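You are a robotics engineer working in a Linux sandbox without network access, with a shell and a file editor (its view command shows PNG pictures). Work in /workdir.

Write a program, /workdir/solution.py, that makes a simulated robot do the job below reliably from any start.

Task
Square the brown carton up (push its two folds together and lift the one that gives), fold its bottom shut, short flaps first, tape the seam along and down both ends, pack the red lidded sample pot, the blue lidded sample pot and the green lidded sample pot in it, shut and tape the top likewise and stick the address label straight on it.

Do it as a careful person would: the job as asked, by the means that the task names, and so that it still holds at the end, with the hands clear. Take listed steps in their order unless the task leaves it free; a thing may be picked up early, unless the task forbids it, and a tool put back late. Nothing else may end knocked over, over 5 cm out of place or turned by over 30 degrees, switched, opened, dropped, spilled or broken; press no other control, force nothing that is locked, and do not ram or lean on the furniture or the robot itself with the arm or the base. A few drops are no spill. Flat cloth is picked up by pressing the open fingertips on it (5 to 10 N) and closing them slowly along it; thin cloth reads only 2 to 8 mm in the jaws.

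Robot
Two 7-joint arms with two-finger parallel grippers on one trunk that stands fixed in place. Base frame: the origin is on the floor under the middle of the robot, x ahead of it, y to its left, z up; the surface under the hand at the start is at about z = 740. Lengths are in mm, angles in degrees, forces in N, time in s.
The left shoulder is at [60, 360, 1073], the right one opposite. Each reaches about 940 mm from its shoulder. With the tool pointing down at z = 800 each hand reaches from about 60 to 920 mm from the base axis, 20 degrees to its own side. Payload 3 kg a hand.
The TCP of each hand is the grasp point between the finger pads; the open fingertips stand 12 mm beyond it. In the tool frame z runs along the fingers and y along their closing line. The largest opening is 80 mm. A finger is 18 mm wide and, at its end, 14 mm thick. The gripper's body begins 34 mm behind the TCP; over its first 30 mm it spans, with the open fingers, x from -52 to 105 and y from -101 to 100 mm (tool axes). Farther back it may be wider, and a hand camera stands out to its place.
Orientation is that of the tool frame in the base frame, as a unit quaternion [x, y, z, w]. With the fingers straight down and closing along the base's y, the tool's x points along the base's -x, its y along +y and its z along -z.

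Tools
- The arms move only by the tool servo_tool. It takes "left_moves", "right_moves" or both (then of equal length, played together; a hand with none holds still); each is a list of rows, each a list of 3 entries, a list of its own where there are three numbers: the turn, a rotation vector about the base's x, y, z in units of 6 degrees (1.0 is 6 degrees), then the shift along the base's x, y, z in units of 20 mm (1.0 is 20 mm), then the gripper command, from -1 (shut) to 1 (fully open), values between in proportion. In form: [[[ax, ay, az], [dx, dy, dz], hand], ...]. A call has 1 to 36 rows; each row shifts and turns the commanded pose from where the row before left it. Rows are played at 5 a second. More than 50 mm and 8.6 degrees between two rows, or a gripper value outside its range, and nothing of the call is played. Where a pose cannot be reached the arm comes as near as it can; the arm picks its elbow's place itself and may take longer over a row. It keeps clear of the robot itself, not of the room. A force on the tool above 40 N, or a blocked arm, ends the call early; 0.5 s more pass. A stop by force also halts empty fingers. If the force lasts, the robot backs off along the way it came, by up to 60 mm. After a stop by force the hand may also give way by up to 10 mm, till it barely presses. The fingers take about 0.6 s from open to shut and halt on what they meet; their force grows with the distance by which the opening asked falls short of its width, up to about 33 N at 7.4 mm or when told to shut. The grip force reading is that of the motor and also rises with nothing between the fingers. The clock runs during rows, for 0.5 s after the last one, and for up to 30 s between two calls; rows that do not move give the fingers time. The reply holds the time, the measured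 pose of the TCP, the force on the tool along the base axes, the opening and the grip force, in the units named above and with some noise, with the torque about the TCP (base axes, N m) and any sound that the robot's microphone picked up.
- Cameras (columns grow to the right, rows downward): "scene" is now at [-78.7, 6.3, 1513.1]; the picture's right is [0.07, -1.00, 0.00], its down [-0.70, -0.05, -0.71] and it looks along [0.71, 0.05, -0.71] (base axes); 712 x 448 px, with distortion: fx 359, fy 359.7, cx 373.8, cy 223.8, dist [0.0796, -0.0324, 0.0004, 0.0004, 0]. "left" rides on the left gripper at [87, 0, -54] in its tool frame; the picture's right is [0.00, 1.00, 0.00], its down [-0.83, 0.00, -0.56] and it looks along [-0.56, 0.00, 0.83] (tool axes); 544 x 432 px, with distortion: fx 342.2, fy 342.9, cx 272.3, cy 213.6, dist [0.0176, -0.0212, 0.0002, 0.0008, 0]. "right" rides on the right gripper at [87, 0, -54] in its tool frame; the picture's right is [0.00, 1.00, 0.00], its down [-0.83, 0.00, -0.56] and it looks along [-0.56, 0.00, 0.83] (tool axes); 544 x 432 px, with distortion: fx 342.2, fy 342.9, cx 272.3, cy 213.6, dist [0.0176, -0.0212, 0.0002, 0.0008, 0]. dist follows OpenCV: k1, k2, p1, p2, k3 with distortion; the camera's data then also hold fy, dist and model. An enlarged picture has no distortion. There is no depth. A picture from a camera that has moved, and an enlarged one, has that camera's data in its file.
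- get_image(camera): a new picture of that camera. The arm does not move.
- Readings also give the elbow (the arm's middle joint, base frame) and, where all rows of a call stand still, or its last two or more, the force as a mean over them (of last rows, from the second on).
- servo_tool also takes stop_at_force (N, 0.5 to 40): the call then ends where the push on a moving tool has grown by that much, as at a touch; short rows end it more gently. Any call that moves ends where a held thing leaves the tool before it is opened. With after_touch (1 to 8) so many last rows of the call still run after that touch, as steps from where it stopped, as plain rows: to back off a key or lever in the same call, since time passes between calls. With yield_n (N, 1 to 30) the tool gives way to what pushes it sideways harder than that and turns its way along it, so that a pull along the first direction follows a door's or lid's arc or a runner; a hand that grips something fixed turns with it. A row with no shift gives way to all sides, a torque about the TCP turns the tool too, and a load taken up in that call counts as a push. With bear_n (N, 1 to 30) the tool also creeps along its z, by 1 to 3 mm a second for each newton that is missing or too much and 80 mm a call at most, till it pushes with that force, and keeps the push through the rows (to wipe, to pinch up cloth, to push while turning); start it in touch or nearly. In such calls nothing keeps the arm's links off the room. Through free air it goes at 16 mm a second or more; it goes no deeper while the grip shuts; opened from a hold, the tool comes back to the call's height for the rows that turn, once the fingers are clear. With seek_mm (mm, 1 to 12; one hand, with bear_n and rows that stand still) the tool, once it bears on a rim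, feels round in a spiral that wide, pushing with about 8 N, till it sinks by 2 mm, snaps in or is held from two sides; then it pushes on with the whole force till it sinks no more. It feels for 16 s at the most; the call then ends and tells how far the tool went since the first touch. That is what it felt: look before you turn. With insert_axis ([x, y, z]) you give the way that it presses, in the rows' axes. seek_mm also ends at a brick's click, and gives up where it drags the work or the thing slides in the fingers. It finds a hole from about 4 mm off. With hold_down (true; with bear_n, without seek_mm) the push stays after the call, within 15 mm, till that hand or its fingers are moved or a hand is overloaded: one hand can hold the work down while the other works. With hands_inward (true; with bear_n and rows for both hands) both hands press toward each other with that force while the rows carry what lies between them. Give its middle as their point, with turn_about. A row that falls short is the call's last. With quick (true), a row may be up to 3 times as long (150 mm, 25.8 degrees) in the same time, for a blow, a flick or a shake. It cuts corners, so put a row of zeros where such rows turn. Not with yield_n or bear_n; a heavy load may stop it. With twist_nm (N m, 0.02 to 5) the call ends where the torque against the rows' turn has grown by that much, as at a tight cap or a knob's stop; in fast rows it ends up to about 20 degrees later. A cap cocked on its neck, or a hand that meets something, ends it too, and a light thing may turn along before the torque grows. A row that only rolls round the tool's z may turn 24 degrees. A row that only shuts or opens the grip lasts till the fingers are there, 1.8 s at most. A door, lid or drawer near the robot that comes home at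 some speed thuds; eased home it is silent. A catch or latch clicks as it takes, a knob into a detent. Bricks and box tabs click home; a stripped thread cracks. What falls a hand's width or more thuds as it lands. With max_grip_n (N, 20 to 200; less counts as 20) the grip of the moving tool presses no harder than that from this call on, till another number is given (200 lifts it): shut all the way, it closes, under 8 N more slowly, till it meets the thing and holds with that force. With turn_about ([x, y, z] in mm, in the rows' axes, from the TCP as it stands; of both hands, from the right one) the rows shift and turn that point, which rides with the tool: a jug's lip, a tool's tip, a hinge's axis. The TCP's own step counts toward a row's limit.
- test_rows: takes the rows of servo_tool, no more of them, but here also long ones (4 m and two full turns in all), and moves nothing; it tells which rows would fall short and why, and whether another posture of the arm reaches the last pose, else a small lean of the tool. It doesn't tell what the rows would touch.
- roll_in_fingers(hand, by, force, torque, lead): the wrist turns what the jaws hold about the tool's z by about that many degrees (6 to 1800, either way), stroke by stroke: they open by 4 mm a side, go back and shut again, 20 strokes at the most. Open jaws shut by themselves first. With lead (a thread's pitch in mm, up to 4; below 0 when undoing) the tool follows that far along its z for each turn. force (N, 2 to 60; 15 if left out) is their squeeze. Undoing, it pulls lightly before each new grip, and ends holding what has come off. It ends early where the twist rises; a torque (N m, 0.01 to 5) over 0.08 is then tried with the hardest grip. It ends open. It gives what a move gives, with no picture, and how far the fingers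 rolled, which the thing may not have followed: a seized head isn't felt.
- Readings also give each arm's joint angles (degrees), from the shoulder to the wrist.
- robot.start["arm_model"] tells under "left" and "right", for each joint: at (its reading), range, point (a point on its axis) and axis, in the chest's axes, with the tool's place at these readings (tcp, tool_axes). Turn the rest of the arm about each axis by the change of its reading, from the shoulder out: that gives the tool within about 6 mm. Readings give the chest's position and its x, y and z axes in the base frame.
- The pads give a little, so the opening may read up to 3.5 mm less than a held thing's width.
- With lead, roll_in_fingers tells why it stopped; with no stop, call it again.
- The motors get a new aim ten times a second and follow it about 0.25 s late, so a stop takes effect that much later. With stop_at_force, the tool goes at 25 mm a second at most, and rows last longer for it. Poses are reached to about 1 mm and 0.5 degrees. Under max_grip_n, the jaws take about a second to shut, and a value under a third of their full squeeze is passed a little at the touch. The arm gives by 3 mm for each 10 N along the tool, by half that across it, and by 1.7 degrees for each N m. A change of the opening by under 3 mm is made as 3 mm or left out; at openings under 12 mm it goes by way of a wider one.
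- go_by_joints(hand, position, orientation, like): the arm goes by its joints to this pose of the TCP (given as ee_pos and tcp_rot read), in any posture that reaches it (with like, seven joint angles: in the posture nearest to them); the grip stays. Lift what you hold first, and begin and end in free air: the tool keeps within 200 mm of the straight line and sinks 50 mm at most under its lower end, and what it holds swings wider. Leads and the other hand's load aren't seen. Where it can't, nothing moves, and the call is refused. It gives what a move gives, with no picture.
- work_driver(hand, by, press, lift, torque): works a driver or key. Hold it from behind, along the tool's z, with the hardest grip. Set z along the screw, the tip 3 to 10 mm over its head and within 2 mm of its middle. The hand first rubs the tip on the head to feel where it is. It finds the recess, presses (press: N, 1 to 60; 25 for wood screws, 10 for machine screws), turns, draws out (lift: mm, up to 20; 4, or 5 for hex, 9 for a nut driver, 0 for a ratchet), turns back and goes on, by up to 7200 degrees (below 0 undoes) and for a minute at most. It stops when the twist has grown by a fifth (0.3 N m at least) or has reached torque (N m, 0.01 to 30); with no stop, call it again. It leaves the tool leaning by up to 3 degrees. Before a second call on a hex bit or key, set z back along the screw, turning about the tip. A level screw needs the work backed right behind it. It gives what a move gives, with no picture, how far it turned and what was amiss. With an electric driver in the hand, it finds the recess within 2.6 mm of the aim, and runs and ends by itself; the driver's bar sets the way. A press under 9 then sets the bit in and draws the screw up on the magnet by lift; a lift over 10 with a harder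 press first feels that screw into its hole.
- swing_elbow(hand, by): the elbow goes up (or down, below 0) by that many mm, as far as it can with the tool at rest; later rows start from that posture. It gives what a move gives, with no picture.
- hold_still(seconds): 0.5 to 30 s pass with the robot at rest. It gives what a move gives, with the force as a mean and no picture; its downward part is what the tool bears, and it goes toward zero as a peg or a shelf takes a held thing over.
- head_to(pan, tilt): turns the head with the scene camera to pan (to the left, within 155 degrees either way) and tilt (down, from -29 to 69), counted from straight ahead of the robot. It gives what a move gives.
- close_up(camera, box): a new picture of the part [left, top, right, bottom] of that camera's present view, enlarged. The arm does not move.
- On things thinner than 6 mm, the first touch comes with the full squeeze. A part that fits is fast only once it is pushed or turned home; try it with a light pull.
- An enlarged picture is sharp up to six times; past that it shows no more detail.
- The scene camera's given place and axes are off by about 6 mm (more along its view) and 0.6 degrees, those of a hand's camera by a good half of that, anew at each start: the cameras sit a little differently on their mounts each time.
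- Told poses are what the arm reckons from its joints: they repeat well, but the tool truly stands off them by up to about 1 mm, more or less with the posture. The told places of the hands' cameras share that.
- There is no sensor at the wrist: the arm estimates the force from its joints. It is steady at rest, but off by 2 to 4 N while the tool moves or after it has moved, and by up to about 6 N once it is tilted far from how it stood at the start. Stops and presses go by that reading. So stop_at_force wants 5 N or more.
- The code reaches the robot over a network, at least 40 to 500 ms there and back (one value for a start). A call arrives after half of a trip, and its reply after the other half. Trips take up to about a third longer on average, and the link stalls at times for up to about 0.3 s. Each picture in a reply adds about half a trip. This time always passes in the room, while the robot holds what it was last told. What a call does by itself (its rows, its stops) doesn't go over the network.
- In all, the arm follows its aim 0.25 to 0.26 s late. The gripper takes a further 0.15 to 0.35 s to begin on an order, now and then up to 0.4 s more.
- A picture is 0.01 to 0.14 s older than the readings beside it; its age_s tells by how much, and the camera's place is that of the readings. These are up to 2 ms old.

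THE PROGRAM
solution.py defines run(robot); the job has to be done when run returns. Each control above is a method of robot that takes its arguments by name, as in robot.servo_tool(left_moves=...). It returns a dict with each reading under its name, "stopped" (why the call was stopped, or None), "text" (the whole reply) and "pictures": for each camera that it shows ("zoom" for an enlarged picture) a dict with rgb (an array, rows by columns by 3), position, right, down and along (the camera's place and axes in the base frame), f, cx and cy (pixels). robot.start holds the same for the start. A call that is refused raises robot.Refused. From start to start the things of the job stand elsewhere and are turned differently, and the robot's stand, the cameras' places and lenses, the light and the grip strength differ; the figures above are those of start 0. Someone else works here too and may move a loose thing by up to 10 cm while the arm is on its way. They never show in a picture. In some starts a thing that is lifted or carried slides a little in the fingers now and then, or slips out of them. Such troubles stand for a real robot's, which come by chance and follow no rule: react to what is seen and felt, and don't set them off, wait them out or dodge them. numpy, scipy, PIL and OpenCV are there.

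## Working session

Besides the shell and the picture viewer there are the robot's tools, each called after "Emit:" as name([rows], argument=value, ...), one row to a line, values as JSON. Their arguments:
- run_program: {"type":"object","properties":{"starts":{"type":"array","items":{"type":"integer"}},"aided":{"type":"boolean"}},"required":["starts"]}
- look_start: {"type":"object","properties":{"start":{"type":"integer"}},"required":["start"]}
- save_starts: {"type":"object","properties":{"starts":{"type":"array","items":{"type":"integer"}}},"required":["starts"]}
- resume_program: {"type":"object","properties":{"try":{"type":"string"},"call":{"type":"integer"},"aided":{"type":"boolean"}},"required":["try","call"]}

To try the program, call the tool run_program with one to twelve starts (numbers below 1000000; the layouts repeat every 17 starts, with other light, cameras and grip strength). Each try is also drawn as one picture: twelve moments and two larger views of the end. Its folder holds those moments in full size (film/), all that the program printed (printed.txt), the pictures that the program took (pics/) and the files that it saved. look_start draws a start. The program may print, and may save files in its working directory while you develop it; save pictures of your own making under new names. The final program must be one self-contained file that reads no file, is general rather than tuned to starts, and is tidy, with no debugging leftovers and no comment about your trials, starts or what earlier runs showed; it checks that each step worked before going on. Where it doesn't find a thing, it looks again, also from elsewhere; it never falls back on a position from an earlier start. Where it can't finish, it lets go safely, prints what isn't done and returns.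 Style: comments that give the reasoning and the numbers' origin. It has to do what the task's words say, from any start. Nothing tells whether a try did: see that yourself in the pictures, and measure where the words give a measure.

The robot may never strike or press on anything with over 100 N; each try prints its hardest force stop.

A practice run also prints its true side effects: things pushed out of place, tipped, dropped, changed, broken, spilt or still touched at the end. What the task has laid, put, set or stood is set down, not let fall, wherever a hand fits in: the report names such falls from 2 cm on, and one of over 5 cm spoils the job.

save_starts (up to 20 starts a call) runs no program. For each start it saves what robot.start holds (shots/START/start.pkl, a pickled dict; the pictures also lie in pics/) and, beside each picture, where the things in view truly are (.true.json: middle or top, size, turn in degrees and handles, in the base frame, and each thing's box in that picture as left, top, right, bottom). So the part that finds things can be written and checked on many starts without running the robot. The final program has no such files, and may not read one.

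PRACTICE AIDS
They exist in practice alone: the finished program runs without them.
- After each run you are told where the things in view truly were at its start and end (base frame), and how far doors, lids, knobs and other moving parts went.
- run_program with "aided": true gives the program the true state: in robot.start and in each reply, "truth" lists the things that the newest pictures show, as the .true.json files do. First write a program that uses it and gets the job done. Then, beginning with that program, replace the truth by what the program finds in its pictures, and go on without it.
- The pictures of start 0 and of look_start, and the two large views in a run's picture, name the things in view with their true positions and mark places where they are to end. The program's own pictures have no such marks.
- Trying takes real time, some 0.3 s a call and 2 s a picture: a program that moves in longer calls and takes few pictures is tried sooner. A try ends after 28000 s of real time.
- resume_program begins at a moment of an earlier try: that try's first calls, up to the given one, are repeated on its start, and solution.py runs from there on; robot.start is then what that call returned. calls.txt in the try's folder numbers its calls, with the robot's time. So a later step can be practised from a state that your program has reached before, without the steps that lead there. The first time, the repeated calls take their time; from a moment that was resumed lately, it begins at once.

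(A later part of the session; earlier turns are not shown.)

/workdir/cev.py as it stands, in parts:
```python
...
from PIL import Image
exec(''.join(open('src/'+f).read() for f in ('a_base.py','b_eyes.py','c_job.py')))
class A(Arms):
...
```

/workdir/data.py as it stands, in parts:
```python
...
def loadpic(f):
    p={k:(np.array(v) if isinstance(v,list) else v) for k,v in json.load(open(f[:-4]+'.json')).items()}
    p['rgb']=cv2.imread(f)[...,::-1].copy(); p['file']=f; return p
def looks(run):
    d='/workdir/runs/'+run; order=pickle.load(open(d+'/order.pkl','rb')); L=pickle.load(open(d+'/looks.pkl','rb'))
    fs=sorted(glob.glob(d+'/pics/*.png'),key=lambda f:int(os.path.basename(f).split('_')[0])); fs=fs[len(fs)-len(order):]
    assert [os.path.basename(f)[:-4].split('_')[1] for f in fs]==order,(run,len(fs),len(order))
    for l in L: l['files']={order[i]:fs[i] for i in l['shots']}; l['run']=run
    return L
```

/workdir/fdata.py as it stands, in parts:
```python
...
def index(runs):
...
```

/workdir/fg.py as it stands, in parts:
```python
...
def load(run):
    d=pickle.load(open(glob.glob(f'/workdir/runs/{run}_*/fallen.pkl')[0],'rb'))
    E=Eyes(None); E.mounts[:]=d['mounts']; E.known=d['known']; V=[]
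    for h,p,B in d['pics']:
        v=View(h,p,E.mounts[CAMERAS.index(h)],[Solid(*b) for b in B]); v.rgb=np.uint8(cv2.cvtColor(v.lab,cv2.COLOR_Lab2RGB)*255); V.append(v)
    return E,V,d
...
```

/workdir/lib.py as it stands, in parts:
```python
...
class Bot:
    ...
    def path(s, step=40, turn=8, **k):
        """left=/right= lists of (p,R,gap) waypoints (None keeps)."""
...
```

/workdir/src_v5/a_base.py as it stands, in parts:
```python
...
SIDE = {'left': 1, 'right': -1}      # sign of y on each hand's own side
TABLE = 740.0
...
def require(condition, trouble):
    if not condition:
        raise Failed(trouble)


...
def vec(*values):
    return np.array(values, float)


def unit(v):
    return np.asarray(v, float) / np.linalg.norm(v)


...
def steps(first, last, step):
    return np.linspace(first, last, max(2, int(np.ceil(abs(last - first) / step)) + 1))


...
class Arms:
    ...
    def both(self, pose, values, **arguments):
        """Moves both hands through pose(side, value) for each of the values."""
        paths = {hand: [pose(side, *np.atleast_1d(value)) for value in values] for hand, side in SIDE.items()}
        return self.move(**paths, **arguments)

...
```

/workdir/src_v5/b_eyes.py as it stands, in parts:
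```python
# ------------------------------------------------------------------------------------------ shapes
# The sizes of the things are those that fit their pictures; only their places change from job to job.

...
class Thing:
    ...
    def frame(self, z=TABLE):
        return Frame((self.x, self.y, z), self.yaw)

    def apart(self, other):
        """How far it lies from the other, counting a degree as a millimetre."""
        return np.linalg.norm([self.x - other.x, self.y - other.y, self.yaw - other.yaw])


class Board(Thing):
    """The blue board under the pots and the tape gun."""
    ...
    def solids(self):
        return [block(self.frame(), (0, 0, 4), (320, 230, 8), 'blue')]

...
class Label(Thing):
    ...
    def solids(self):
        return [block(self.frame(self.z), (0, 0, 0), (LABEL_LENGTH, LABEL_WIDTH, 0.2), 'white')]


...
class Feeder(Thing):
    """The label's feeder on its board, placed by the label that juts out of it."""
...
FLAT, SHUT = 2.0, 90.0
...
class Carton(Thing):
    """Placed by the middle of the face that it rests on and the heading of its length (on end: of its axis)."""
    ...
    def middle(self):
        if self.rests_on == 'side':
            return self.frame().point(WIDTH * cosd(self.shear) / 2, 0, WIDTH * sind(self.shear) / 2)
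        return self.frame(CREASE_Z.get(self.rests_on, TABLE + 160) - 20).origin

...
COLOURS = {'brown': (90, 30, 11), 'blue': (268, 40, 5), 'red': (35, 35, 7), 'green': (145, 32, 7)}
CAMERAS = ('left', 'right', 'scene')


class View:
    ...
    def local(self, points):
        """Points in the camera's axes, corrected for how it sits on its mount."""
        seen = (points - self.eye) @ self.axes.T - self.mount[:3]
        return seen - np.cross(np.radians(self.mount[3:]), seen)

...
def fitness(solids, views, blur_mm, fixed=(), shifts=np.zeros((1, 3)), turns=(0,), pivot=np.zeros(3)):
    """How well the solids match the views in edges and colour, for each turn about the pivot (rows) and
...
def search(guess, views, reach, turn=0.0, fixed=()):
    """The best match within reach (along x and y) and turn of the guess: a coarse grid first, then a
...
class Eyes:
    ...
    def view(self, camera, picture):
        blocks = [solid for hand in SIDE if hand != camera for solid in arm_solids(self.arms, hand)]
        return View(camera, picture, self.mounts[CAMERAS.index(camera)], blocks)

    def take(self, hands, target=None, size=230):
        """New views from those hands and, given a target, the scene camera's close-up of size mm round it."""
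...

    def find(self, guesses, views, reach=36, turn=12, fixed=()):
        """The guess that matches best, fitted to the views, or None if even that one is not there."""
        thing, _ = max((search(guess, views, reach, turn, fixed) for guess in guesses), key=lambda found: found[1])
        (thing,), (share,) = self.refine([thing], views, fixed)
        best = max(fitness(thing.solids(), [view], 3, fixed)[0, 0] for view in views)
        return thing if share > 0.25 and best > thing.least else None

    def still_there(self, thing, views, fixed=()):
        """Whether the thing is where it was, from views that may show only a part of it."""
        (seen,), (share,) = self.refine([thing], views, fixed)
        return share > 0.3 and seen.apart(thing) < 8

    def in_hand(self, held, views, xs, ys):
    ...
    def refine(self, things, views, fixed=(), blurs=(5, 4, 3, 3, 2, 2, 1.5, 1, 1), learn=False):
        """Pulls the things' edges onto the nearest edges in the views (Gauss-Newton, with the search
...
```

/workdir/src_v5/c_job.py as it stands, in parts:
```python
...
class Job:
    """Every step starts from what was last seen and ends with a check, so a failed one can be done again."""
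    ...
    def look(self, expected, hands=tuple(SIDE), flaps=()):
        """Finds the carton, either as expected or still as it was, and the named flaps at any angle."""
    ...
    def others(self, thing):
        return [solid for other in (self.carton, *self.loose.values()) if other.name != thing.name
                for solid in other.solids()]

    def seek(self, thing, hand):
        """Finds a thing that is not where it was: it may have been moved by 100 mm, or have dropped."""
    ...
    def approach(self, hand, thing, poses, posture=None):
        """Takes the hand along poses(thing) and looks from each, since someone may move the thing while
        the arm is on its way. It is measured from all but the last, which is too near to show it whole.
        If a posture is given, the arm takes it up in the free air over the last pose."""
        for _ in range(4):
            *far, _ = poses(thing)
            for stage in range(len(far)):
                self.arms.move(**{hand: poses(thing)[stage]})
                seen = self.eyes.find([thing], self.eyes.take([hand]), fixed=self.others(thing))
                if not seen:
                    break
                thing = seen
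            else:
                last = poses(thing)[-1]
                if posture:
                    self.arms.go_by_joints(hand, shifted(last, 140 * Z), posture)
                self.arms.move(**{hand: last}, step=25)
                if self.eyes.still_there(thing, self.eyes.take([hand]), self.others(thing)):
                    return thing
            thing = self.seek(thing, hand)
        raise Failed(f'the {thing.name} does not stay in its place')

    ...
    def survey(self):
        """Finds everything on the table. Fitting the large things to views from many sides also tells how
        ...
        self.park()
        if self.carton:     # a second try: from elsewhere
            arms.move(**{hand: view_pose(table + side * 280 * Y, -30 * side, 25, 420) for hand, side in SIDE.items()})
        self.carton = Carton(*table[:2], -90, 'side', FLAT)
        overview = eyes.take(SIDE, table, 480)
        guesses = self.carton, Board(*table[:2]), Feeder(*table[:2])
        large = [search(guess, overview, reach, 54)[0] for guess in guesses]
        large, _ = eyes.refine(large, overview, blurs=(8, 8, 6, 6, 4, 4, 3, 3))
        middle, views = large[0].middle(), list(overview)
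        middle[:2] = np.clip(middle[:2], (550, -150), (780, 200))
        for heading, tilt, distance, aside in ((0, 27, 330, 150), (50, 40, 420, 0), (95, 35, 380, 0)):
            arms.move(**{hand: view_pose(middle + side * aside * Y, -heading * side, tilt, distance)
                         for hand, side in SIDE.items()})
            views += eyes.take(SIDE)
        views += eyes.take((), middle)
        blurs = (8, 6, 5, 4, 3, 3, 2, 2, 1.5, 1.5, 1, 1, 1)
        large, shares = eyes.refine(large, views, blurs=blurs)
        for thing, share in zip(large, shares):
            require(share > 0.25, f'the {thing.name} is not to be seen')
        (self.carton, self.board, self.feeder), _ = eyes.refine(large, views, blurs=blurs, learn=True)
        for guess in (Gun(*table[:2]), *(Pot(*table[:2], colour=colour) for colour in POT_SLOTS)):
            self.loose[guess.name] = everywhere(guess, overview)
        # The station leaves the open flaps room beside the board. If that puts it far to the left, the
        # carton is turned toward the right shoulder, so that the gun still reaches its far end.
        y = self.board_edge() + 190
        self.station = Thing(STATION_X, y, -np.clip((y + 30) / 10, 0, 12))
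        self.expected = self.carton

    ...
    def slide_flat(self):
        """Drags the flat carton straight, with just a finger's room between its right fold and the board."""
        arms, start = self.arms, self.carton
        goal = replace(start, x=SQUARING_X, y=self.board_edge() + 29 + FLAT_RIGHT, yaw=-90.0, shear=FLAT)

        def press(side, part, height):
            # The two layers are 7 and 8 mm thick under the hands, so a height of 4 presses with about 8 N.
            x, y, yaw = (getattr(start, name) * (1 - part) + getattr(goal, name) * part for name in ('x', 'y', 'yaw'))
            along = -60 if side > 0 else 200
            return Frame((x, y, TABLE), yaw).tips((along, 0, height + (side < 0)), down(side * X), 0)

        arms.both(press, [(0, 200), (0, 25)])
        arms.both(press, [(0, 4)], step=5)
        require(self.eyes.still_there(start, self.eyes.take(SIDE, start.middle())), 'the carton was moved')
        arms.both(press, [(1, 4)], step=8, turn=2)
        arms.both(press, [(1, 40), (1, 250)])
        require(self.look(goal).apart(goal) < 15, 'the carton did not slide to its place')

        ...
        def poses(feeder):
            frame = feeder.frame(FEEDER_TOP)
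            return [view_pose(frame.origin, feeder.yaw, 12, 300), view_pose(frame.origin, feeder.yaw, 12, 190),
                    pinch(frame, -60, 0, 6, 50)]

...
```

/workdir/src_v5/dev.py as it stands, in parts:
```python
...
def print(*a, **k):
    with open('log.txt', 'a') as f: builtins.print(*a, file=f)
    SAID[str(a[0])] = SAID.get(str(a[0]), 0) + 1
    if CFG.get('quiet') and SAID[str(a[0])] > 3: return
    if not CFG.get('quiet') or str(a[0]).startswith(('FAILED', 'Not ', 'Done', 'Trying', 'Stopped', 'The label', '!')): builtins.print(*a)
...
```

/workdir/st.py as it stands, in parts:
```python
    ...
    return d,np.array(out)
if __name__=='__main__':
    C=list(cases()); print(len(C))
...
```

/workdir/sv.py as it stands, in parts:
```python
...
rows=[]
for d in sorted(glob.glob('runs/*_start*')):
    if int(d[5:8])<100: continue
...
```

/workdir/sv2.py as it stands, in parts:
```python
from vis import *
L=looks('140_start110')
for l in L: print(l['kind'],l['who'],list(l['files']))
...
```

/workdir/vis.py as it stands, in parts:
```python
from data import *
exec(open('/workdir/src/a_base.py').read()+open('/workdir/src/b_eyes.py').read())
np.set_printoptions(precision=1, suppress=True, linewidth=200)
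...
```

View /workdir/v/m.png

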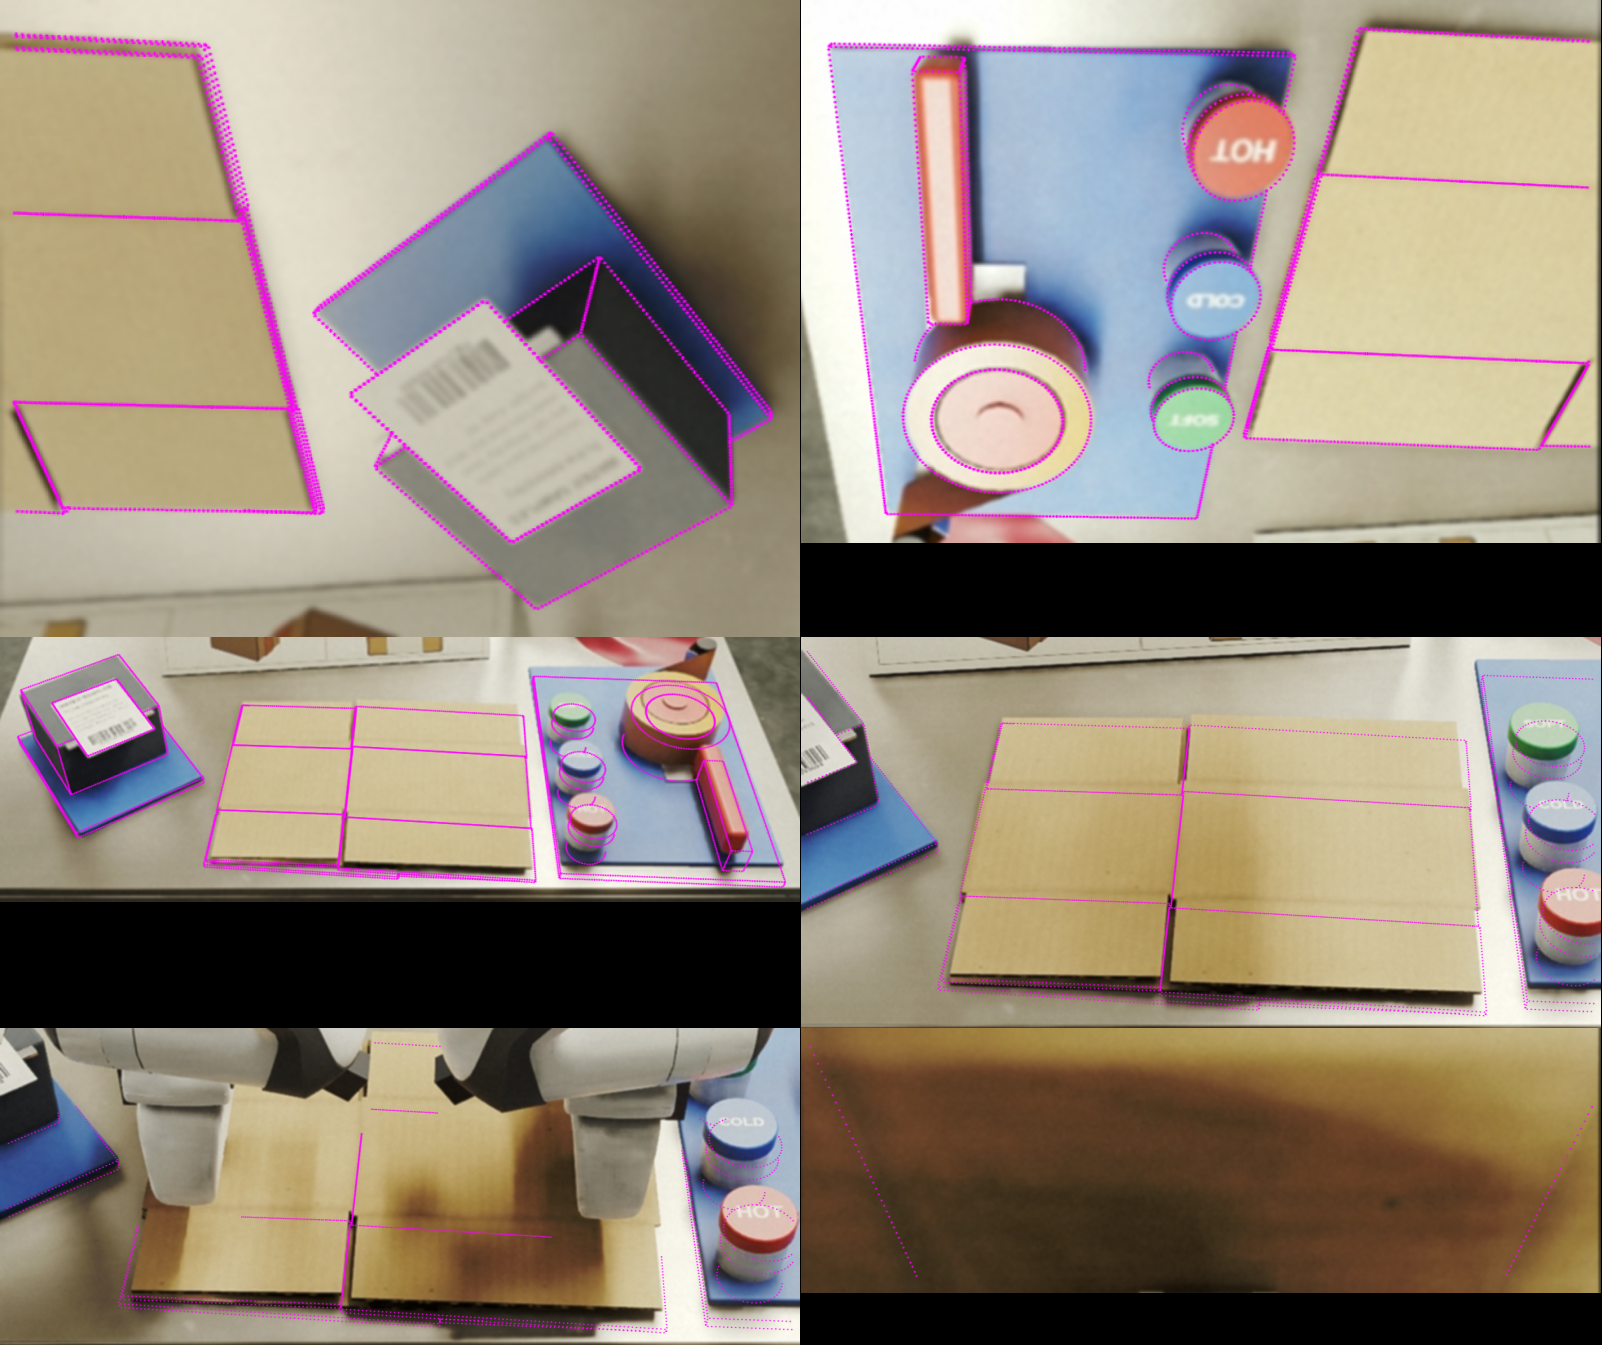

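```bash
cd /workdir && cat > sv3.py <<'P'
import sys,re,time
from data import *
exec(''.join(open('src/'+f).read() for f in ('a_base.py','b_eyes.py','c_job.py')))
from multiprocessing import Pool
np.set_printoptions(precision=2, suppress=True, linewidth=200)
cv2.setNumThreads(1)
PARKED=looks('140_start110')[0]['read']
def recorded():
    out={}
    for d in sorted(glob.glob('runs/*_start*')):
        if int(d[5:8])<100: continue
        f=sorted(glob.glob(d+'/pics/*.png'))[:14]; s=''.join(x[:-4].split('_')[-1][0] for x in f)
        if s=='lrslrszlrlrlrz' and os.path.basename(f[3]).startswith('003'): out[int(d.split('start')[1])]=(d,f[3:])
    return out
class Rob:
    """Plays the survey's pictures back."""
    Refused=RuntimeError
    def __init__(s,files): s.start=dict(PARKED); s.files=list(files)
    def get_image(s,camera):
        f=s.files.pop(0); assert camera in f,(camera,f); return {'pictures':{camera:loadpic(f)}}
    def close_up(s,camera,box):
        f=s.files.pop(0); assert 'zoom' in f; return {'pictures':{'zoom':loadpic(f)}}
def replay(a):
    n,(d,files)=a; job=Job(Rob(files)); job.arms.call=job.arms.move=job.park=lambda *a,**k:None
    V=[]; take=job.eyes.take
    def rec(*a,**k):
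        v=take(*a,**k)
        for x in v:
            if len(V)>=3: x.blocks=[]
        V.extend(v); return v
    job.eyes.take=rec; t=time.process_time(); err=None
    try: job.survey()
    except (Failed,IndexError) as e: err=e
    t=time.process_time()-t
    if not job.board: return dict(n=n,d=d,err=err)
    large=[job.carton,job.board,job.feeder]; S=sum((x.solids() for x in large),[])
    fit=np.array([[fitness(x.solids(),[v],2,[s for y in large if y is not x for s in y.solids()])[0,0] for x in large] for v in V])
    sh=np.array([job.eyes.refine(large,[v],blurs=(1,))[1] for v in V])
    return dict(n=n,d=d,err=err,t=t,mounts=job.eyes.mounts.copy(),large=[(x.x,x.y,x.yaw) for x in large],fit=fit,sh=sh,loose={k:(v.x,v.y,v.yaw) for k,v in job.loose.items()})
if __name__=='__main__':
    R=recorded(); sel=[int(x) for x in sys.argv[2:]] or sorted(R); print(len(R),len(sel),flush=True)
    with Pool(2) as p:
        out=[]
        for r in p.imap(replay,[(n,R[n]) for n in sel]):
            out.append(r); pickle.dump(out,open(sys.argv[1],'wb'))
            print(r['n'],r['err'] or '',*([r['mounts'][2],'fit',r['fit'][2],'sh',r['sh'][2],'%.0fs'%r['t']] if 'mounts' in r else []),flush=True)
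P
time python3 sv3.py /tmp/a.pkl 110 87 74 30 98 104
```

```text
94 6
110  [-3.58 -0.35 -1.71 -0.42 -0.42 -1.49] fit [0.51 0.39 1.03] sh [0.2  0.28 0.68] 15s
87  [ 3.   -1.76 -3.36 -0.05  0.53  0.04] fit [0.7  0.88 1.03] sh [0.4  0.72 0.69] 14s
74  [-0.25  2.79  2.59 -0.32 -0.05  0.11] fit [0.66 0.77 0.96] sh [0.33 0.61 0.57] 15s
30  [-0.5  -4.13 -1.06  0.16  0.03 -0.7 ] fit [0.71 0.64 1.07] sh [0.38 0.52 0.72] 15s
98  [1.41 0.56 4.96 0.18 0.41 0.18] fit [0.77 0.78 1.  ] sh [0.41 0.68 0.72] 14s
104  [ 0.58 -1.94 -8.75  0.12 -0.05 -0.59] fit [0.76 0.84 0.99] sh [0.42 0.74 0.66] 15s
real	0m54.186s
user	1m42.973s
sys	0m2.062s
```

```bash
cd /workdir && (nohup python3 sv3.py /tmp/base.pkl > /tmp/base.txt 2>&1 &) ; cat > sv4.py <<'P'
from sv3 import *
R=recorded(); d,files=R[110]
job=Job(Rob(files)); E=job.eyes; table=vec(700,0,TABLE+20)
V=E.take(SIDE,table,480); guesses=Carton(*table[:2],-90,'side',FLAT),Board(*table[:2]),Feeder(*table[:2])
large=[search(g,V,(204,564),54)[0] for g in guesses]; print([(round(x.x),round(x.y),round(x.yaw)) for x in large])
large,sh=E.refine(large,V,blurs=(8,8,6,6,4,4,3,3)); print([(round(x.x),round(x.y),round(x.yaw)) for x in large],sh)
for _ in range(3): V+=E.take(SIDE)
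z=E.take((),table); z[0].blocks=[]; V+=z
blurs=(8,6,5,4,3,3,2,2,1.5,1.5,1,1,1)
H=[v for v in V if v.camera!='scene']; S=[v for v in V if v.camera=='scene']
large,sh=E.refine(large,H,blurs=blurs); print([(round(x.x),round(x.y),round(x.yaw)) for x in large],sh)
for x in large:
    s,f=search(x,S[:1],48,0); print(x.name,round(s.x-x.x),round(s.y-x.y),f)
for pitch in (-2,-1.5,-1,-.5,0,.5,1):
    E.mounts[:]=0; E.mounts[2,3]=pitch; k=E.known.copy()
    l,sh=E.refine(large,V,blurs=blurs,learn=True); E.known=k
    print(pitch,E.mounts[2],sh,E.refine(l,S[:1],blurs=(1,))[1])
P
python3 sv4.py
```

```text
[(694, 63, -92), (703, -312, 0), (694, 294, 34)]
[(676, 64, -93), (702, -315, -1), (693, 292, 36)] [0.53 0.69 0.8 ]
[(674, 63, -93), (706, -315, -1), (690, 291, 35)] [0.35 0.66 0.64]
carton 21 -9 0.6639983654022217
board 21 -12 0.6395494341850281
label feeder 21 -9 1.0580154657363892
-2 [-2.43 -2.69 -9.4  -0.98 -0.45  0.03] [0.36 0.69 0.68] [0.36 0.68 0.75]
-1.5 [-2.27 -1.64 -9.32 -0.93 -0.46  0.03] [0.36 0.69 0.68] [0.36 0.69 0.75]
-1 [-2.08 -0.57 -9.24 -0.87 -0.47  0.03] [0.36 0.69 0.68] [0.36 0.69 0.75]
-0.5 [-1.89  0.47 -9.15 -0.81 -0.48  0.03] [0.36 0.69 0.68] [0.37 0.69 0.75]
0 [-3.63 -0.49 -1.4  -0.41 -0.42 -1.57] [0.32 0.57 0.65] [0.2  0.29 0.67]
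0.5 [-3.33  1.35 29.7   0.21 -0.2  -1.8 ] [0.31 0.62 0.5 ] [0.13 0.5  0.23]
1 [ 2.97 -2.32  1.56  0.8  -0.9   0.25] [0.35 0.62 0.47] [0.25 0.45 0.15]
```

```bash
cd /workdir && sleep 560; wc -l /tmp/base.txt
```

```text
Still running in the background as job /tmp/bash_jobs.1000/e6f66fcd6090 (pid 20589).
```

```bash
cd /workdir && while pgrep -f "sv3.py /tmp/base" >/dev/null; do sleep 5; done; cat > sv5.py <<'P'
import pickle,sys,numpy as np
np.set_printoptions(precision=2,suppress=True,linewidth=200)
R=pickle.load(open(sys.argv[1],'rb')); print(len(R),'errors',[(r['n'],str(r['err'])) for r in R if r['err']])
R=[r for r in R if 'sh' in r]
sh=np.array([r['sh'] for r in R]); M=np.array([r['mounts'] for r in R])
print('scene overview share pct\n',np.percentile(sh[:,2],[0,2,5,50],axis=0)); print('mount sd\n',M.std(0),'\nmax\n',abs(M).max(0)); print('time',np.mean([r['t'] for r in R]))
for r in sorted(R,key=lambda r:r['sh'][2].sum())[:6]: print(r['n'],r['sh'][2],r['sh'][-1],r['mounts'][2])
if len(sys.argv)>2:
    B={r['n']:r for r in pickle.load(open(sys.argv[2],'rb'))}
    D=sorted(((abs(np.array(r['large'])-B[r['n']]['large']).max(), max([abs(np.array(v)-B[r['n']]['loose'][k]).max() for k,v in r['loose'].items()] or [99]), r['n'], r['sh'][2].sum()-B[r['n']]['sh'][2].sum(), (r['sh']-B[r['n']]['sh']).mean()) for r in R),reverse=True)
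    print(np.array(D[:6])); print('worst share change',np.array(sorted(D,key=lambda d:d[3])[:3])); print('mean',np.mean(D,0))
P
python3 sv5.py /tmp/base.pkl
```

```text
Still running in the background as job /tmp/bash_jobs.1000/c6580f8c3303 (pid 20613).
```

```bash
cd /workdir; wc -l /tmp/base.txt; tail -3 /tmp/base.txt; ps aux | grep -E "sv3|sv5" | head; cat /tmp/bash_jobs.1000/c6580f8c3303/stdout
```

```text
29 /tmp/base.txt
46  [ 2.29 -3.01 -1.08  0.54  0.73  0.61] fit [0.7  0.77 0.94] sh [0.38 0.66 0.6 ] 13s
47  [-2.43  0.73  0.65 -0.08 -0.21 -0.4 ] fit [0.72 0.79 1.04] sh [0.39 0.69 0.7 ] 14s
48  [1.02 1.05 8.33 0.08 0.   0.26] fit [0.68 0.75 1.04] sh [0.32 0.61 0.68] 14s
agent    21180  0.0  0.0   4148  2588 ?        R    08:20   0:00 grep -E sv3|sv5
```

```bash
cd /workdir && kill -- -$(cat /tmp/bash_jobs.1000/c6580f8c3303/pid) 2>/dev/null; kill 20565 20671 20741 2>/dev/null; sed -i 's/with Pool(2) as p:/with Pool(2,maxtasksperchild=1) as p:/' sv3.py && cat > sv5.py <<'P'
import pickle,sys,numpy as np
np.set_printoptions(precision=2,suppress=True,linewidth=200)
R=pickle.load(open(sys.argv[1],'rb')); print(len(R),'errors',[(r['n'],str(r['err'])) for r in R if r['err']])
R=[r for r in R if 'sh' in r]
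sh=np.array([r['sh'] for r in R]); M=np.array([r['mounts'] for r in R])
print('scene overview share pct\n',np.percentile(sh[:,2],[0,2,5,50],axis=0)); print('mount sd\n',M.std(0),'\nmax\n',abs(M).max(0)); print('time',np.mean([r['t'] for r in R]))
for r in sorted(R,key=lambda r:r['sh'][2].sum())[:6]: print(r['n'],r['sh'][2],r['sh'][-1],r['mounts'][2])
if len(sys.argv)>2:
    B={r['n']:r for r in pickle.load(open(sys.argv[2],'rb'))}
    D=sorted(((abs(np.array(r['large'])-B[r['n']]['large']).max(), max([abs(np.array(v)-B[r['n']]['loose'][k]).max() for k,v in r['loose'].items()] or [99]), r['n'], r['sh'][2].sum()-B[r['n']]['sh'][2].sum(), (r['sh']-B[r['n']]['sh']).mean()) for r in R),reverse=True)
    print(np.array(D[:6])); print('worst share change\n',np.array(sorted(D,key=lambda d:d[3])[:3])); print('mean',np.mean(D,0))
P
python3 sv3.py /tmp/base.pkl > /tmp/base.txt 2>&1; python3 sv5.py /tmp/base.pkl
```

```text
Still running in the background as job /tmp/bash_jobs.1000/e6135bfe950e (pid 21202).
```

```bash
cat /tmp/bash_jobs.1000/e6135bfe950e/stdout /tmp/bash_jobs.1000/e6135bfe950e/stderr
```

```text
94 errors []
scene overview share pct
 [[0.2  0.28 0.57]
 [0.32 0.5  0.6 ]
 [0.34 0.54 0.61]
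 [0.39 0.68 0.69]]
mount sd
 [[2.15 2.21 4.   0.29 0.23 0.2 ]
 [1.59 2.25 4.37 0.24 0.21 0.19]
 [2.24 2.29 6.31 0.33 0.34 0.39]] 
max
 [[ 7.74  6.55 10.75  0.87  0.88  0.47]
 [ 5.74  5.82 11.59  0.56  0.56  0.44]
 [ 5.99  6.32 16.45  1.17  0.98  1.49]]
time 10.795863187393618
110 [0.2  0.28 0.68] [0.28 0.56 0.81] [-3.58 -0.35 -1.71 -0.42 -0.42 -1.49]
74 [0.33 0.61 0.57] [0.36 0.75 0.75] [-0.25  2.79  2.59 -0.32 -0.05  0.11]
105 [0.35 0.48 0.71] [0.4  0.65 0.8 ] [ 0.3  -4.84  7.99  0.62 -0.17 -0.33]
114 [0.32 0.65 0.61] [0.4  0.77 0.79] [ 0.97 -0.52  1.17 -0.19 -0.42  0.07]
90 [0.38 0.51 0.71] [0.48 0.62 0.87] [-2.15 -1.61  0.31 -0.51 -0.34  0.27]
40 [0.35 0.64 0.62] [0.42 0.81 0.8 ] [-2.45  0.37 12.77 -0.36 -0.62 -0.18]
```

```bash
cd /workdir && python3 - <<'P'
def sub(f,a,b):
    s=open(f).read(); assert s.count(a)==1,(f,a); open(f,'w').write(s.replace(a,b))
sub('src/b_eyes.py','''    def find(self, guesses, views, reach=36, turn=12, fixed=()):
''','''    def align(self, things, view):
        """Turns a camera on its mount till the things lie in its view roughly where they are known to be. The
        scene camera's stated errors come to 20 mm on the table; from so far, refine() can catch wrong edges."""
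        solids, pivot = [solid for thing in things for solid in thing.solids()], things[0].frame().origin
        shifts = np.array(list(product(steps(-60, 60, 4), steps(-60, 60, 4), [0])))
        shift = shifts[fitness(solids, [view], 6, shifts=shifts, pivot=pivot).argmax()]
        turn = np.cross(unit(view.local(pivot + shift)), unit(view.local(pivot)))
        self.mounts[CAMERAS.index(view.camera), 3:] += np.degrees(turn)

    def find(self, guesses, views, reach=36, turn=12, fixed=()):
''')
sub('src/c_job.py','''        middle, views = large[0].middle(), list(overview)
''','''        middle, (*views, scene) = large[0].middle(), overview
''')
sub('src/c_job.py','''        views += eyes.take((), middle)
        blurs = (8, 6, 5, 4, 3, 3, 2, 2, 1.5, 1.5, 1, 1, 1)
        large, shares = eyes.refine(large, views, blurs=blurs)
        for thing, share in zip(large, shares):
            require(share > 0.25, f'the {thing.name} is not to be seen')
''','''        # The hands' cameras are nearer and sit truer, so they place the things before the scene camera joins in.
        blurs = (8, 6, 5, 4, 3, 3, 2, 2, 1.5, 1.5, 1, 1, 1)
        large, shares = eyes.refine([search(thing, views, 48, 6)[0] for thing in large], views, blurs=blurs)
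        for thing, share in zip(large, shares):
            require(share > 0.25, f'the {thing.name} is not to be seen')
        eyes.align(large, scene)
        views += [scene] + eyes.take((), middle)
''')
sub('src/c_job.py','''        for _ in range(4):
            *far, _ = poses(thing)
''','''        false_alarm = False
        for _ in range(4):
            *far, _ = poses(thing)
''')
sub('src/c_job.py','''                if self.eyes.still_there(thing, self.eyes.take([hand]), self.others(thing)):
                    return thing
            thing = self.seek(thing, hand)
''','''                if false_alarm or self.eyes.still_there(thing, self.eyes.take([hand]), self.others(thing)):
                    return thing
            thing = self.seek(thing, hand)
            false_alarm = seen and seen.apart(thing) < UNMOVED      # the last view was too poor to go by
''')
sub('src/c_job.py','''        arms.both(press, [(0, 200), (0, 25)])
        arms.both(press, [(0, 4)], step=5)
        require(self.eyes.still_there(start, self.eyes.take(SIDE, start.middle())), 'the carton was moved')
''','''        def bear_down():
            arms.both(press, [(0, 200), (0, 25)])
            arms.both(press, [(0, 4)], step=5)

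        bear_down()
        if not self.eyes.still_there(start, self.eyes.take(SIDE, start.middle())):
            # The hands hide most of its edges, so only a clear look settles it.
            arms.both(press, [(0, 40), (0, 250)])
            require(self.look(start).apart(start) < UNMOVED, 'the carton was moved')
            bear_down()
''')
sub('src/b_eyes.py','''        return share > 0.3 and seen.apart(thing) < 8
''','''        return share > 0.3 and seen.apart(thing) < UNMOVED
''')
sub('src/b_eyes.py','''CAMERAS = ('left', 'right', 'scene')
''','''CAMERAS = ('left', 'right', 'scene')
UNMOVED = 8.0       # two sightings of a thing at rest differ by less: the stated errors of two hand cameras
''')
# offline test: optional extra mount errors, and the old code for comparison
s=open('sv3.py').read()
s=s.replace("open('src/'+f)","open(os.environ.get('SRC','src')+'/'+f)")
s=s.replace("class Rob:","""PERT=float(os.environ.get('PERT',0)); SEED=[0]; plain=loadpic
def loadpic(f):
    p=plain(f); cam=f[:-4].split('_')[-1].replace('zoom','scene')
    if PERT:
        w=np.random.default_rng(SEED[0]*3+CAMERAS.index(cam)).normal(size=3); w*=PERT*(1 if cam=='scene' else .35)/np.linalg.norm(w)
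        A=Rotation.from_rotvec(np.radians(w)).as_matrix()@np.array([p[k] for k in ('right','down','along')])
        p['right'],p['down'],p['along']=A
    return p
class Rob:""")
s=s.replace("n,(d,files)=a; job","n,(d,files)=a; SEED[0]=n; job")
s=s.replace("    job.eyes.take=rec;","""    Q=[]; ref=job.eyes.refine
    def ref2(*a,**k):
        o=ref(*a,**k); Q.append(o[1]); return o
    job.eyes.refine=ref2
    job.eyes.take=rec;""")
s=s.replace("return dict(n=n,d=d,err=err,t=t,","return dict(n=n,d=d,err=err,t=t,q=Q[1],")
s=s.replace("'sh',r['sh'][2],","'sh',r['sh'][2],'q',r['q'],")
open('sv3.py','w').write(s)
P
python3 sv3.py /tmp/a.pkl 110 87 74 30 98 104
```

```text
94 6
110  [-0.27  0.19 -9.28 -0.83 -0.56  0.03] fit [0.69 0.8  1.08] sh [0.37 0.69 0.74] q [0.35 0.66 0.64] 13s
87  [ 1.7  -1.86 -3.36 -0.06  0.6   0.04] fit [0.7  0.87 1.04] sh [0.4  0.72 0.68] q [0.36 0.64 0.62] 13s
74  [ 0.29  1.85  2.41 -0.37 -0.08  0.11] fit [0.67 0.75 0.96] sh [0.33 0.61 0.57] q [0.38 0.6  0.65] 13s
30  [ 0.08 -3.64 -1.86  0.2   0.01 -0.69] fit [0.7  0.84 1.07] sh [0.37 0.7  0.72] q [0.35 0.66 0.59] 13s
98  [0.26 0.73 5.01 0.19 0.47 0.18] fit [0.76 0.79 1.01] sh [0.4  0.68 0.72] q [0.39 0.68 0.67] 13s
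104  [ 0.64 -1.62 -8.71  0.14 -0.05 -0.58] fit [0.76 0.83 0.98] sh [0.42 0.74 0.66] q [0.4  0.66 0.62] 13s
```

```bash
cd /workdir && python3 sv3.py /tmp/new.pkl > /tmp/new.txt 2>&1; python3 sv5.py /tmp/new.pkl /tmp/base.pkl > /tmp/rep.txt; S="$(seq 82 88) $(seq 90 114)"; PERT=1 python3 sv3.py /tmp/pn.pkl $S > /tmp/pn.txt 2>&1; PERT=1 SRC=src_v5 python3 sv3.py /tmp/po.pkl $S > /tmp/po.txt 2>&1; (echo PERT new; python3 sv5.py /tmp/pn.pkl /tmp/new.pkl; echo PERT old; python3 sv5.py /tmp/po.pkl /tmp/new.pkl) >> /tmp/rep.txt 2>&1
```

```text
Still running in the background as job /tmp/bash_jobs.1000/520c4deb396c (pid 21381).
```

```bash
cd /workdir && cat /tmp/rep.txt; tail -5 /tmp/pn.txt; python3 -c "
import pickle,numpy as np
R=pickle.load(open('/tmp/new.pkl','rb')); print(np.percentile([r['q'] for r in R if 'q' in r],[0,2,10,50],axis=0).round(2))"
```

```text
PERT new
32 errors []
scene overview share pct
 [[0.32 0.34 0.6 ]
 [0.33 0.49 0.6 ]
 [0.34 0.61 0.61]
 [0.4  0.68 0.69]]
mount sd
 [[1.99 2.36 3.9  0.33 0.32 0.24]
 [1.61 2.35 4.46 0.27 0.3  0.26]
 [1.25 1.76 7.34 0.68 0.7  0.68]] 
max
 [[ 4.51  5.36  8.16  0.78  0.76  0.6 ]
 [ 5.77  6.52  9.46  0.57  0.72  0.57]
 [ 3.06  5.5  16.49  1.27  1.39  1.51]]
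time 11.697966514281251
113 [0.4  0.34 0.71] [0.47 0.54 0.85] [ 1.25  2.33  2.03  1.27 -0.55 -0.16]
114 [0.32 0.65 0.61] [0.39 0.78 0.79] [ 1.69 -0.7   1.31 -1.09 -0.59 -0.35]
83 [0.35 0.59 0.71] [0.44 0.74 0.79] [-0.56  1.46 10.43 -0.01 -0.26  1.51]
91 [0.38 0.67 0.6 ] [0.45 0.75 0.83] [ 1.63 -0.54  6.67 -0.93  0.98  0.74]
108 [0.39 0.65 0.61] [0.45 0.76 0.8 ] [-0.87  1.23  1.64  0.67  0.28 -0.85]
112 [0.36 0.66 0.64] [0.43 0.84 0.8 ] [-0.18 -5.5   5.14  0.14  0.84  0.61]
Traceback (most recent call last):
  File "/workdir/sv5.py", line 9, in <module>
    B={r['n']:r for r in pickle.load(open(sys.argv[2],'rb'))}
                         ~~~~~~~~~~~^^^^^^^^^^^^^^^^^^^^^^^^
AttributeError: Can't get attribute 'Failed' on <module '__main__' from '/workdir/sv5.py'>
PERT old
Traceback (most recent call last):
  File "/workdir/sv5.py", line 3, in <module>
    R=pickle.load(open(sys.argv[1],'rb')); print(len(R),'errors',[(r['n'],str(r['err'])) for r in R if r['err']])
AttributeError: Can't get attribute 'Failed' on <module '__main__' from '/workdir/sv5.py'>
110  [-0.24  0.42 -9.43 -0.99 -0.1  -0.81] fit [0.69 0.81 1.08] sh [0.37 0.7  0.74] q [0.35 0.66 0.64] 11s
111  [ -0.36   1.41 -16.49  -0.12  -0.65   0.42] fit [0.69 0.8  1.01] sh [0.36 0.63 0.69] q [0.36 0.6  0.58] 12s
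112  [-0.18 -5.5   5.14  0.14  0.84  0.61] fit [0.71 0.89 1.05] sh [0.36 0.66 0.64] q [0.36 0.66 0.63] 12s
113  [ 1.25  2.33  2.03  1.27 -0.55 -0.16] fit [0.69 0.41 1.03] sh [0.4  0.34 0.71] q [0.37 0.28 0.59] 11s
114  [ 1.69 -0.7   1.31 -1.09 -0.59 -0.35] fit [0.69 0.71 1.  ] sh [0.32 0.65 0.61] q [0.35 0.64 0.65] 11sTraceback (most recent call last):
  File "<string>", line 3, in <module>
    R=pickle.load(open('/tmp/new.pkl','rb')); print(np.percentile([r['q'] for r in R if 'q' in r],[0,2,10,50],axis=0).round(2))
AttributeError: Can't get attribute 'Failed' on <module '__main__' (<class '_frozen_importlib.BuiltinImporter'>)>
```

```bash
cd /workdir && sed -i '1a class Failed(Exception): pass' sv5.py && sed -i "s/for r in R),reverse=True)/for r in R if 'sh' in B[r['n']]),reverse=True)/" sv5.py && echo "print('q',np.percentile([r['q'] for r in R if 'q' in r] or [0],[0,2,5,10,50],axis=0), sorted((round(r['q'][1],2),r['n']) for r in R if 'q' in r)[:8])" >> sv5.py && echo NEW && python3 sv5.py /tmp/new.pkl /tmp/base.pkl; echo PERT old; python3 sv5.py /tmp/po.pkl /tmp/base.pkl
```

```text
NEW
94 errors [(40, 'the board is not to be seen')]
scene overview share pct
 [[0.32 0.58 0.57]
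 [0.32 0.59 0.6 ]
 [0.34 0.61 0.61]
 [0.39 0.68 0.69]]
mount sd
 [[2.15 2.23 4.02 0.29 0.24 0.2 ]
 [1.56 2.24 4.37 0.24 0.22 0.19]
 [1.59 1.91 6.2  0.37 0.39 0.36]] 
max
 [[ 7.72  6.54 10.75  0.87  0.88  0.47]
 [ 5.74  5.83 11.58  0.56  0.55  0.43]
 [ 3.72  5.41 16.43  1.08  1.11  0.94]]
time 12.545490386612904
74 [0.33 0.61 0.57] [0.36 0.74 0.75] [ 0.29  1.85  2.41 -0.37 -0.08  0.11]
114 [0.32 0.65 0.61] [0.4  0.77 0.79] [ 2.17 -0.83  1.12 -0.21 -0.48  0.07]
48 [0.32 0.61 0.68] [0.39 0.74 0.81] [ 1.04  1.05  8.33  0.08 -0.    0.26]
43 [0.37 0.58 0.68] [0.47 0.75 0.77] [-2.2   1.77 -2.7  -0.88 -0.52  0.38]
97 [0.38 0.67 0.6 ] [0.48 0.76 0.82] [ 1.09  0.72 -8.57 -0.21  0.04  0.74]
46 [0.38 0.67 0.6 ] [0.5  0.78 0.84] [ 0.21 -1.58 -0.75  0.62  0.84  0.62]
[[ 26.73   0.4   42.     0.16   0.03]
 [ 23.96   0.53  90.     0.16   0.04]
 [ 18.4    0.29  30.     0.17   0.03]
 [ 17.31   0.19  71.     0.12   0.02]
 [ 17.24   0.38 105.     0.18   0.02]
 [  0.69  23.74 110.     0.64   0.03]]
worst share change
 [[ 0.05  0.08 77.   -0.02 -0.  ]
 [ 0.03  0.07 56.   -0.01 -0.  ]
 [ 0.02  0.05 50.   -0.01 -0.  ]]
mean [ 1.16  0.32 67.71  0.02  0.  ]
q [[0.33 0.6  0.55]
 [0.34 0.6  0.56]
 [0.35 0.6  0.57]
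 [0.35 0.61 0.58]
 [0.37 0.65 0.62]] [(np.float64(0.6), 26), (np.float64(0.6), 41), (np.float64(0.6), 45), (np.float64(0.6), 73), (np.float64(0.6), 74), (np.float64(0.6), 76), (np.float64(0.6), 79), (np.float64(0.61), 82)]
PERT old
32 errors [(109, 'the board is not to be seen')]
scene overview share pct
 [[0.15 0.29 0.6 ]
 [0.18 0.33 0.6 ]
 [0.24 0.37 0.61]
 [0.39 0.66 0.69]]
mount sd
 [[2.03 2.38 3.96 0.32 0.32 0.25]
 [1.68 2.37 4.46 0.28 0.29 0.27]
 [2.61 2.19 7.29 0.57 0.6  0.77]] 
max
 [[ 4.55  5.38  8.15  0.78  0.75  0.61]
 [ 5.8   6.51  9.45  0.57  0.58  0.58]
 [ 5.86  6.23 16.38  1.16  1.23  2.45]]
time 10.184291256193548
96 [0.15 0.39 0.62] [0.18 0.65 0.69] [  5.86  -2.73 -12.87   0.18   0.23   0.5 ]
110 [0.2  0.29 0.67] [0.27 0.52 0.79] [-1.89  0.03 -1.43 -0.55 -0.05 -2.45]
95 [0.28 0.35 0.65] [0.34 0.5  0.76] [ 0.46  0.83  0.56 -0.59 -0.33 -0.6 ]
84 [0.38 0.42 0.69] [0.44 0.63 0.79] [-2.73 -2.92  5.57  0.42 -0.47 -1.11]
87 [0.39 0.55 0.62] [0.47 0.8  0.8 ] [-0.48  6.23 13.58 -0.12  1.23  0.36]
114 [0.31 0.65 0.61] [0.39 0.77 0.79] [ 0.53  1.53  1.64 -0.97 -0.53 -0.35]
[[ 29.82  27.48  96.    -0.65  -0.08]
 [ 23.92   0.63  90.     0.15   0.04]
 [ 18.98   1.17  84.    -0.29  -0.04]
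 [ 17.14   0.4  105.     0.18   0.02]
 [  8.86   8.71  87.    -0.25  -0.07]
 [  0.41   0.29  86.     0.01   0.  ]]
worst share change
 [[29.82 27.48 96.   -0.65 -0.08]
 [ 0.38  9.78 95.   -0.5  -0.04]
 [18.98  1.17 84.   -0.29 -0.04]]
mean [ 3.34  1.72 97.94 -0.05 -0.01]
q [[0.31 0.36 0.46]
 [0.32 0.4  0.55]
 [0.33 0.48 0.62]
 [0.34 0.58 0.63]
 [0.39 0.67 0.65]] [(np.float64(0.36), 87), (np.float64(0.42), 96), (np.float64(0.53), 84), (np.float64(0.58), 110), (np.float64(0.59), 91), (np.float64(0.62), 82), (np.float64(0.62), 83), (np.float64(0.64), 111)]
```

```bash
cd /workdir && cat > sv4.py <<'P'
from sv3 import *
import sv3
R=recorded(); B={r['n']:r for r in pickle.load(open('/tmp/base.pkl','rb'))}
P=lambda L:[(round(x.x),round(x.y),round(x.yaw)) for x in L]
for n in map(int,sys.argv[1:]):
    d,files=R[n]; SEED[0]=n
    job=Job(Rob(files)); E=job.eyes; table=vec(700,0,TABLE+20)
    V=E.take(SIDE,table,480); guesses=Carton(*table[:2],-90,'side',FLAT),Board(*table[:2]),Feeder(*table[:2])
    print(n,d,'base',np.round(B[n]['large']).tolist())
    large=[search(g,V,(204,564),54)[0] for g in guesses]; print('  search',P(large))
    large,sh=E.refine(large,V,blurs=(8,8,6,6,4,4,3,3)); print('  refine',P(large),sh)
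    H=V[:2]
    for _ in range(3):
        H+=E.take(SIDE)
    for v in H: v.blocks=[]
    blurs=(8,6,5,4,3,3,2,2,1.5,1.5,1,1,1)
    F=[search(t,H,48,6) for t in large]; print('  research',P([f[0] for f in F]),[round(f[1],2) for f in F])
    l,sh=E.refine([f[0] for f in F],H,blurs=blurs); print('  hands',P(l),sh)
    for k,v in enumerate(H+V[2:]):
        s,f=search(large[1],[v],48,6); print('    view',k,v.camera,P([s]),round(f,2),'at base',round(fitness(Board(*B[n]['large'][1]).solids(),[v],3)[0,0],2))
P
python3 sv4.py 40 105; PERT=1 python3 sv4.py 113
```

```text
40 runs/120_start40 base [[691.0, 51.0, -93.0], [703.0, -322.0, 3.0], [725.0, 316.0, -38.0]]
  search [(697, 36, -93), (703, -324, 3), (718, 318, -38)]
  refine [(688, 50, -93), (702, -325, 4), (720, 315, -38)] [0.62 0.81 0.82]
  research [(688, 56, -93), (705, -310, 2), (720, 315, -38)] [np.float64(0.49), np.float64(0.19), np.float64(0.26)]
  hands [(691, 54, -93), (699, -305, -2), (724, 318, -38)] [0.37 0.21 0.67]
    view 0 left [(642, -385, -8)] 0.0 at base 0.0
    view 1 right [(705, -325, 4)] 0.8 at base 0.6
    view 2 left [(690, -292, -5)] 0.02 at base 0.0
    view 3 right [(726, -325, 4)] 0.37 at base 0.24
    view 4 left [(702, -313, 4)] 0.53 at base 0.54
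    view 5 right [(705, -307, -2)] 0.16 at base 0.14
    view 6 left [(702, -310, 2)] 0.31 at base 0.23
    view 7 right [(666, -295, -1)] 0.07 at base 0.0
    view 8 scene [(708, -343, 2)] 0.49 at base 0.36
105 runs/139_start105 base [[704.0, 80.0, -97.0], [680.0, -333.0, -0.0], [634.0, 301.0, 3.0]]
  search [(682, 81, -98), (676, -333, 0), (616, 300, 2)]
  refine [(692, 78, -98), (689, -336, 0), (620, 301, 2)] [0.55 0.8  0.71]
  research [(707, 81, -98), (698, -330, 0), (638, 304, 2)] [np.float64(0.47), np.float64(0.25), np.float64(0.33)]
  hands [(704, 80, -97), (698, -333, 0), (633, 301, 3)] [0.38 0.63 0.65]
    view 0 left [(629, -396, -12)] 0.0 at base 0.0
    view 1 right [(698, -330, 0)] 0.88 at base 0.6
    view 2 left [(677, -279, 12)] 0.01 at base 0.0
    view 3 right [(698, -330, 0)] 0.5 at base 0.37
    view 4 left [(686, -339, 0)] 0.56 at base 0.31
    view 5 right [(725, -330, 0)] 0.2 at base 0.1
    view 6 left [(704, -342, 0)] 0.28 at base 0.17
    view 7 right [(647, -276, -12)] 0.05 at base 0.0
    view 8 scene [(674, -333, -1)] 0.55 at base 0.59
113 runs/139_start113 base [[706.0, 61.0, -96.0], [708.0, -308.0, -3.0], [675.0, 278.0, 12.0]]
  search [(682, 60, -96), (703, -312, -3), (670, 276, 12)]
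  refine [(702, 57, -96), (706, -311, -3), (672, 276, 12)] [0.67 0.8  0.83]
  research [(702, 57, -96), (706, -299, -3), (672, 276, 12)] [np.float64(0.52), np.float64(0.24), np.float64(0.31)]
  hands [(706, 61, -96), (705, -298, -7), (675, 278, 12)] [0.37 0.28 0.59]
    view 0 left [(646, -371, -15)] 0.0 at base 0.0
    view 1 right [(706, -314, -3)] 0.8 at base 0.44
    view 2 left [(679, -257, -15)] 0.0 at base 0.0
    view 3 right [(706, -311, -3)] 0.48 at base 0.32
    view 4 left [(706, -302, -3)] 0.49 at base 0.52
    view 5 right [(751, -317, -3)] 0.19 at base 0.02
    view 6 left [(706, -299, -3)] 0.37 at base 0.25
    view 7 right [(658, -290, -8)] 0.07 at base 0.0
    view 8 scene [(682, -314, -3)] 0.59 at base 0.28
```

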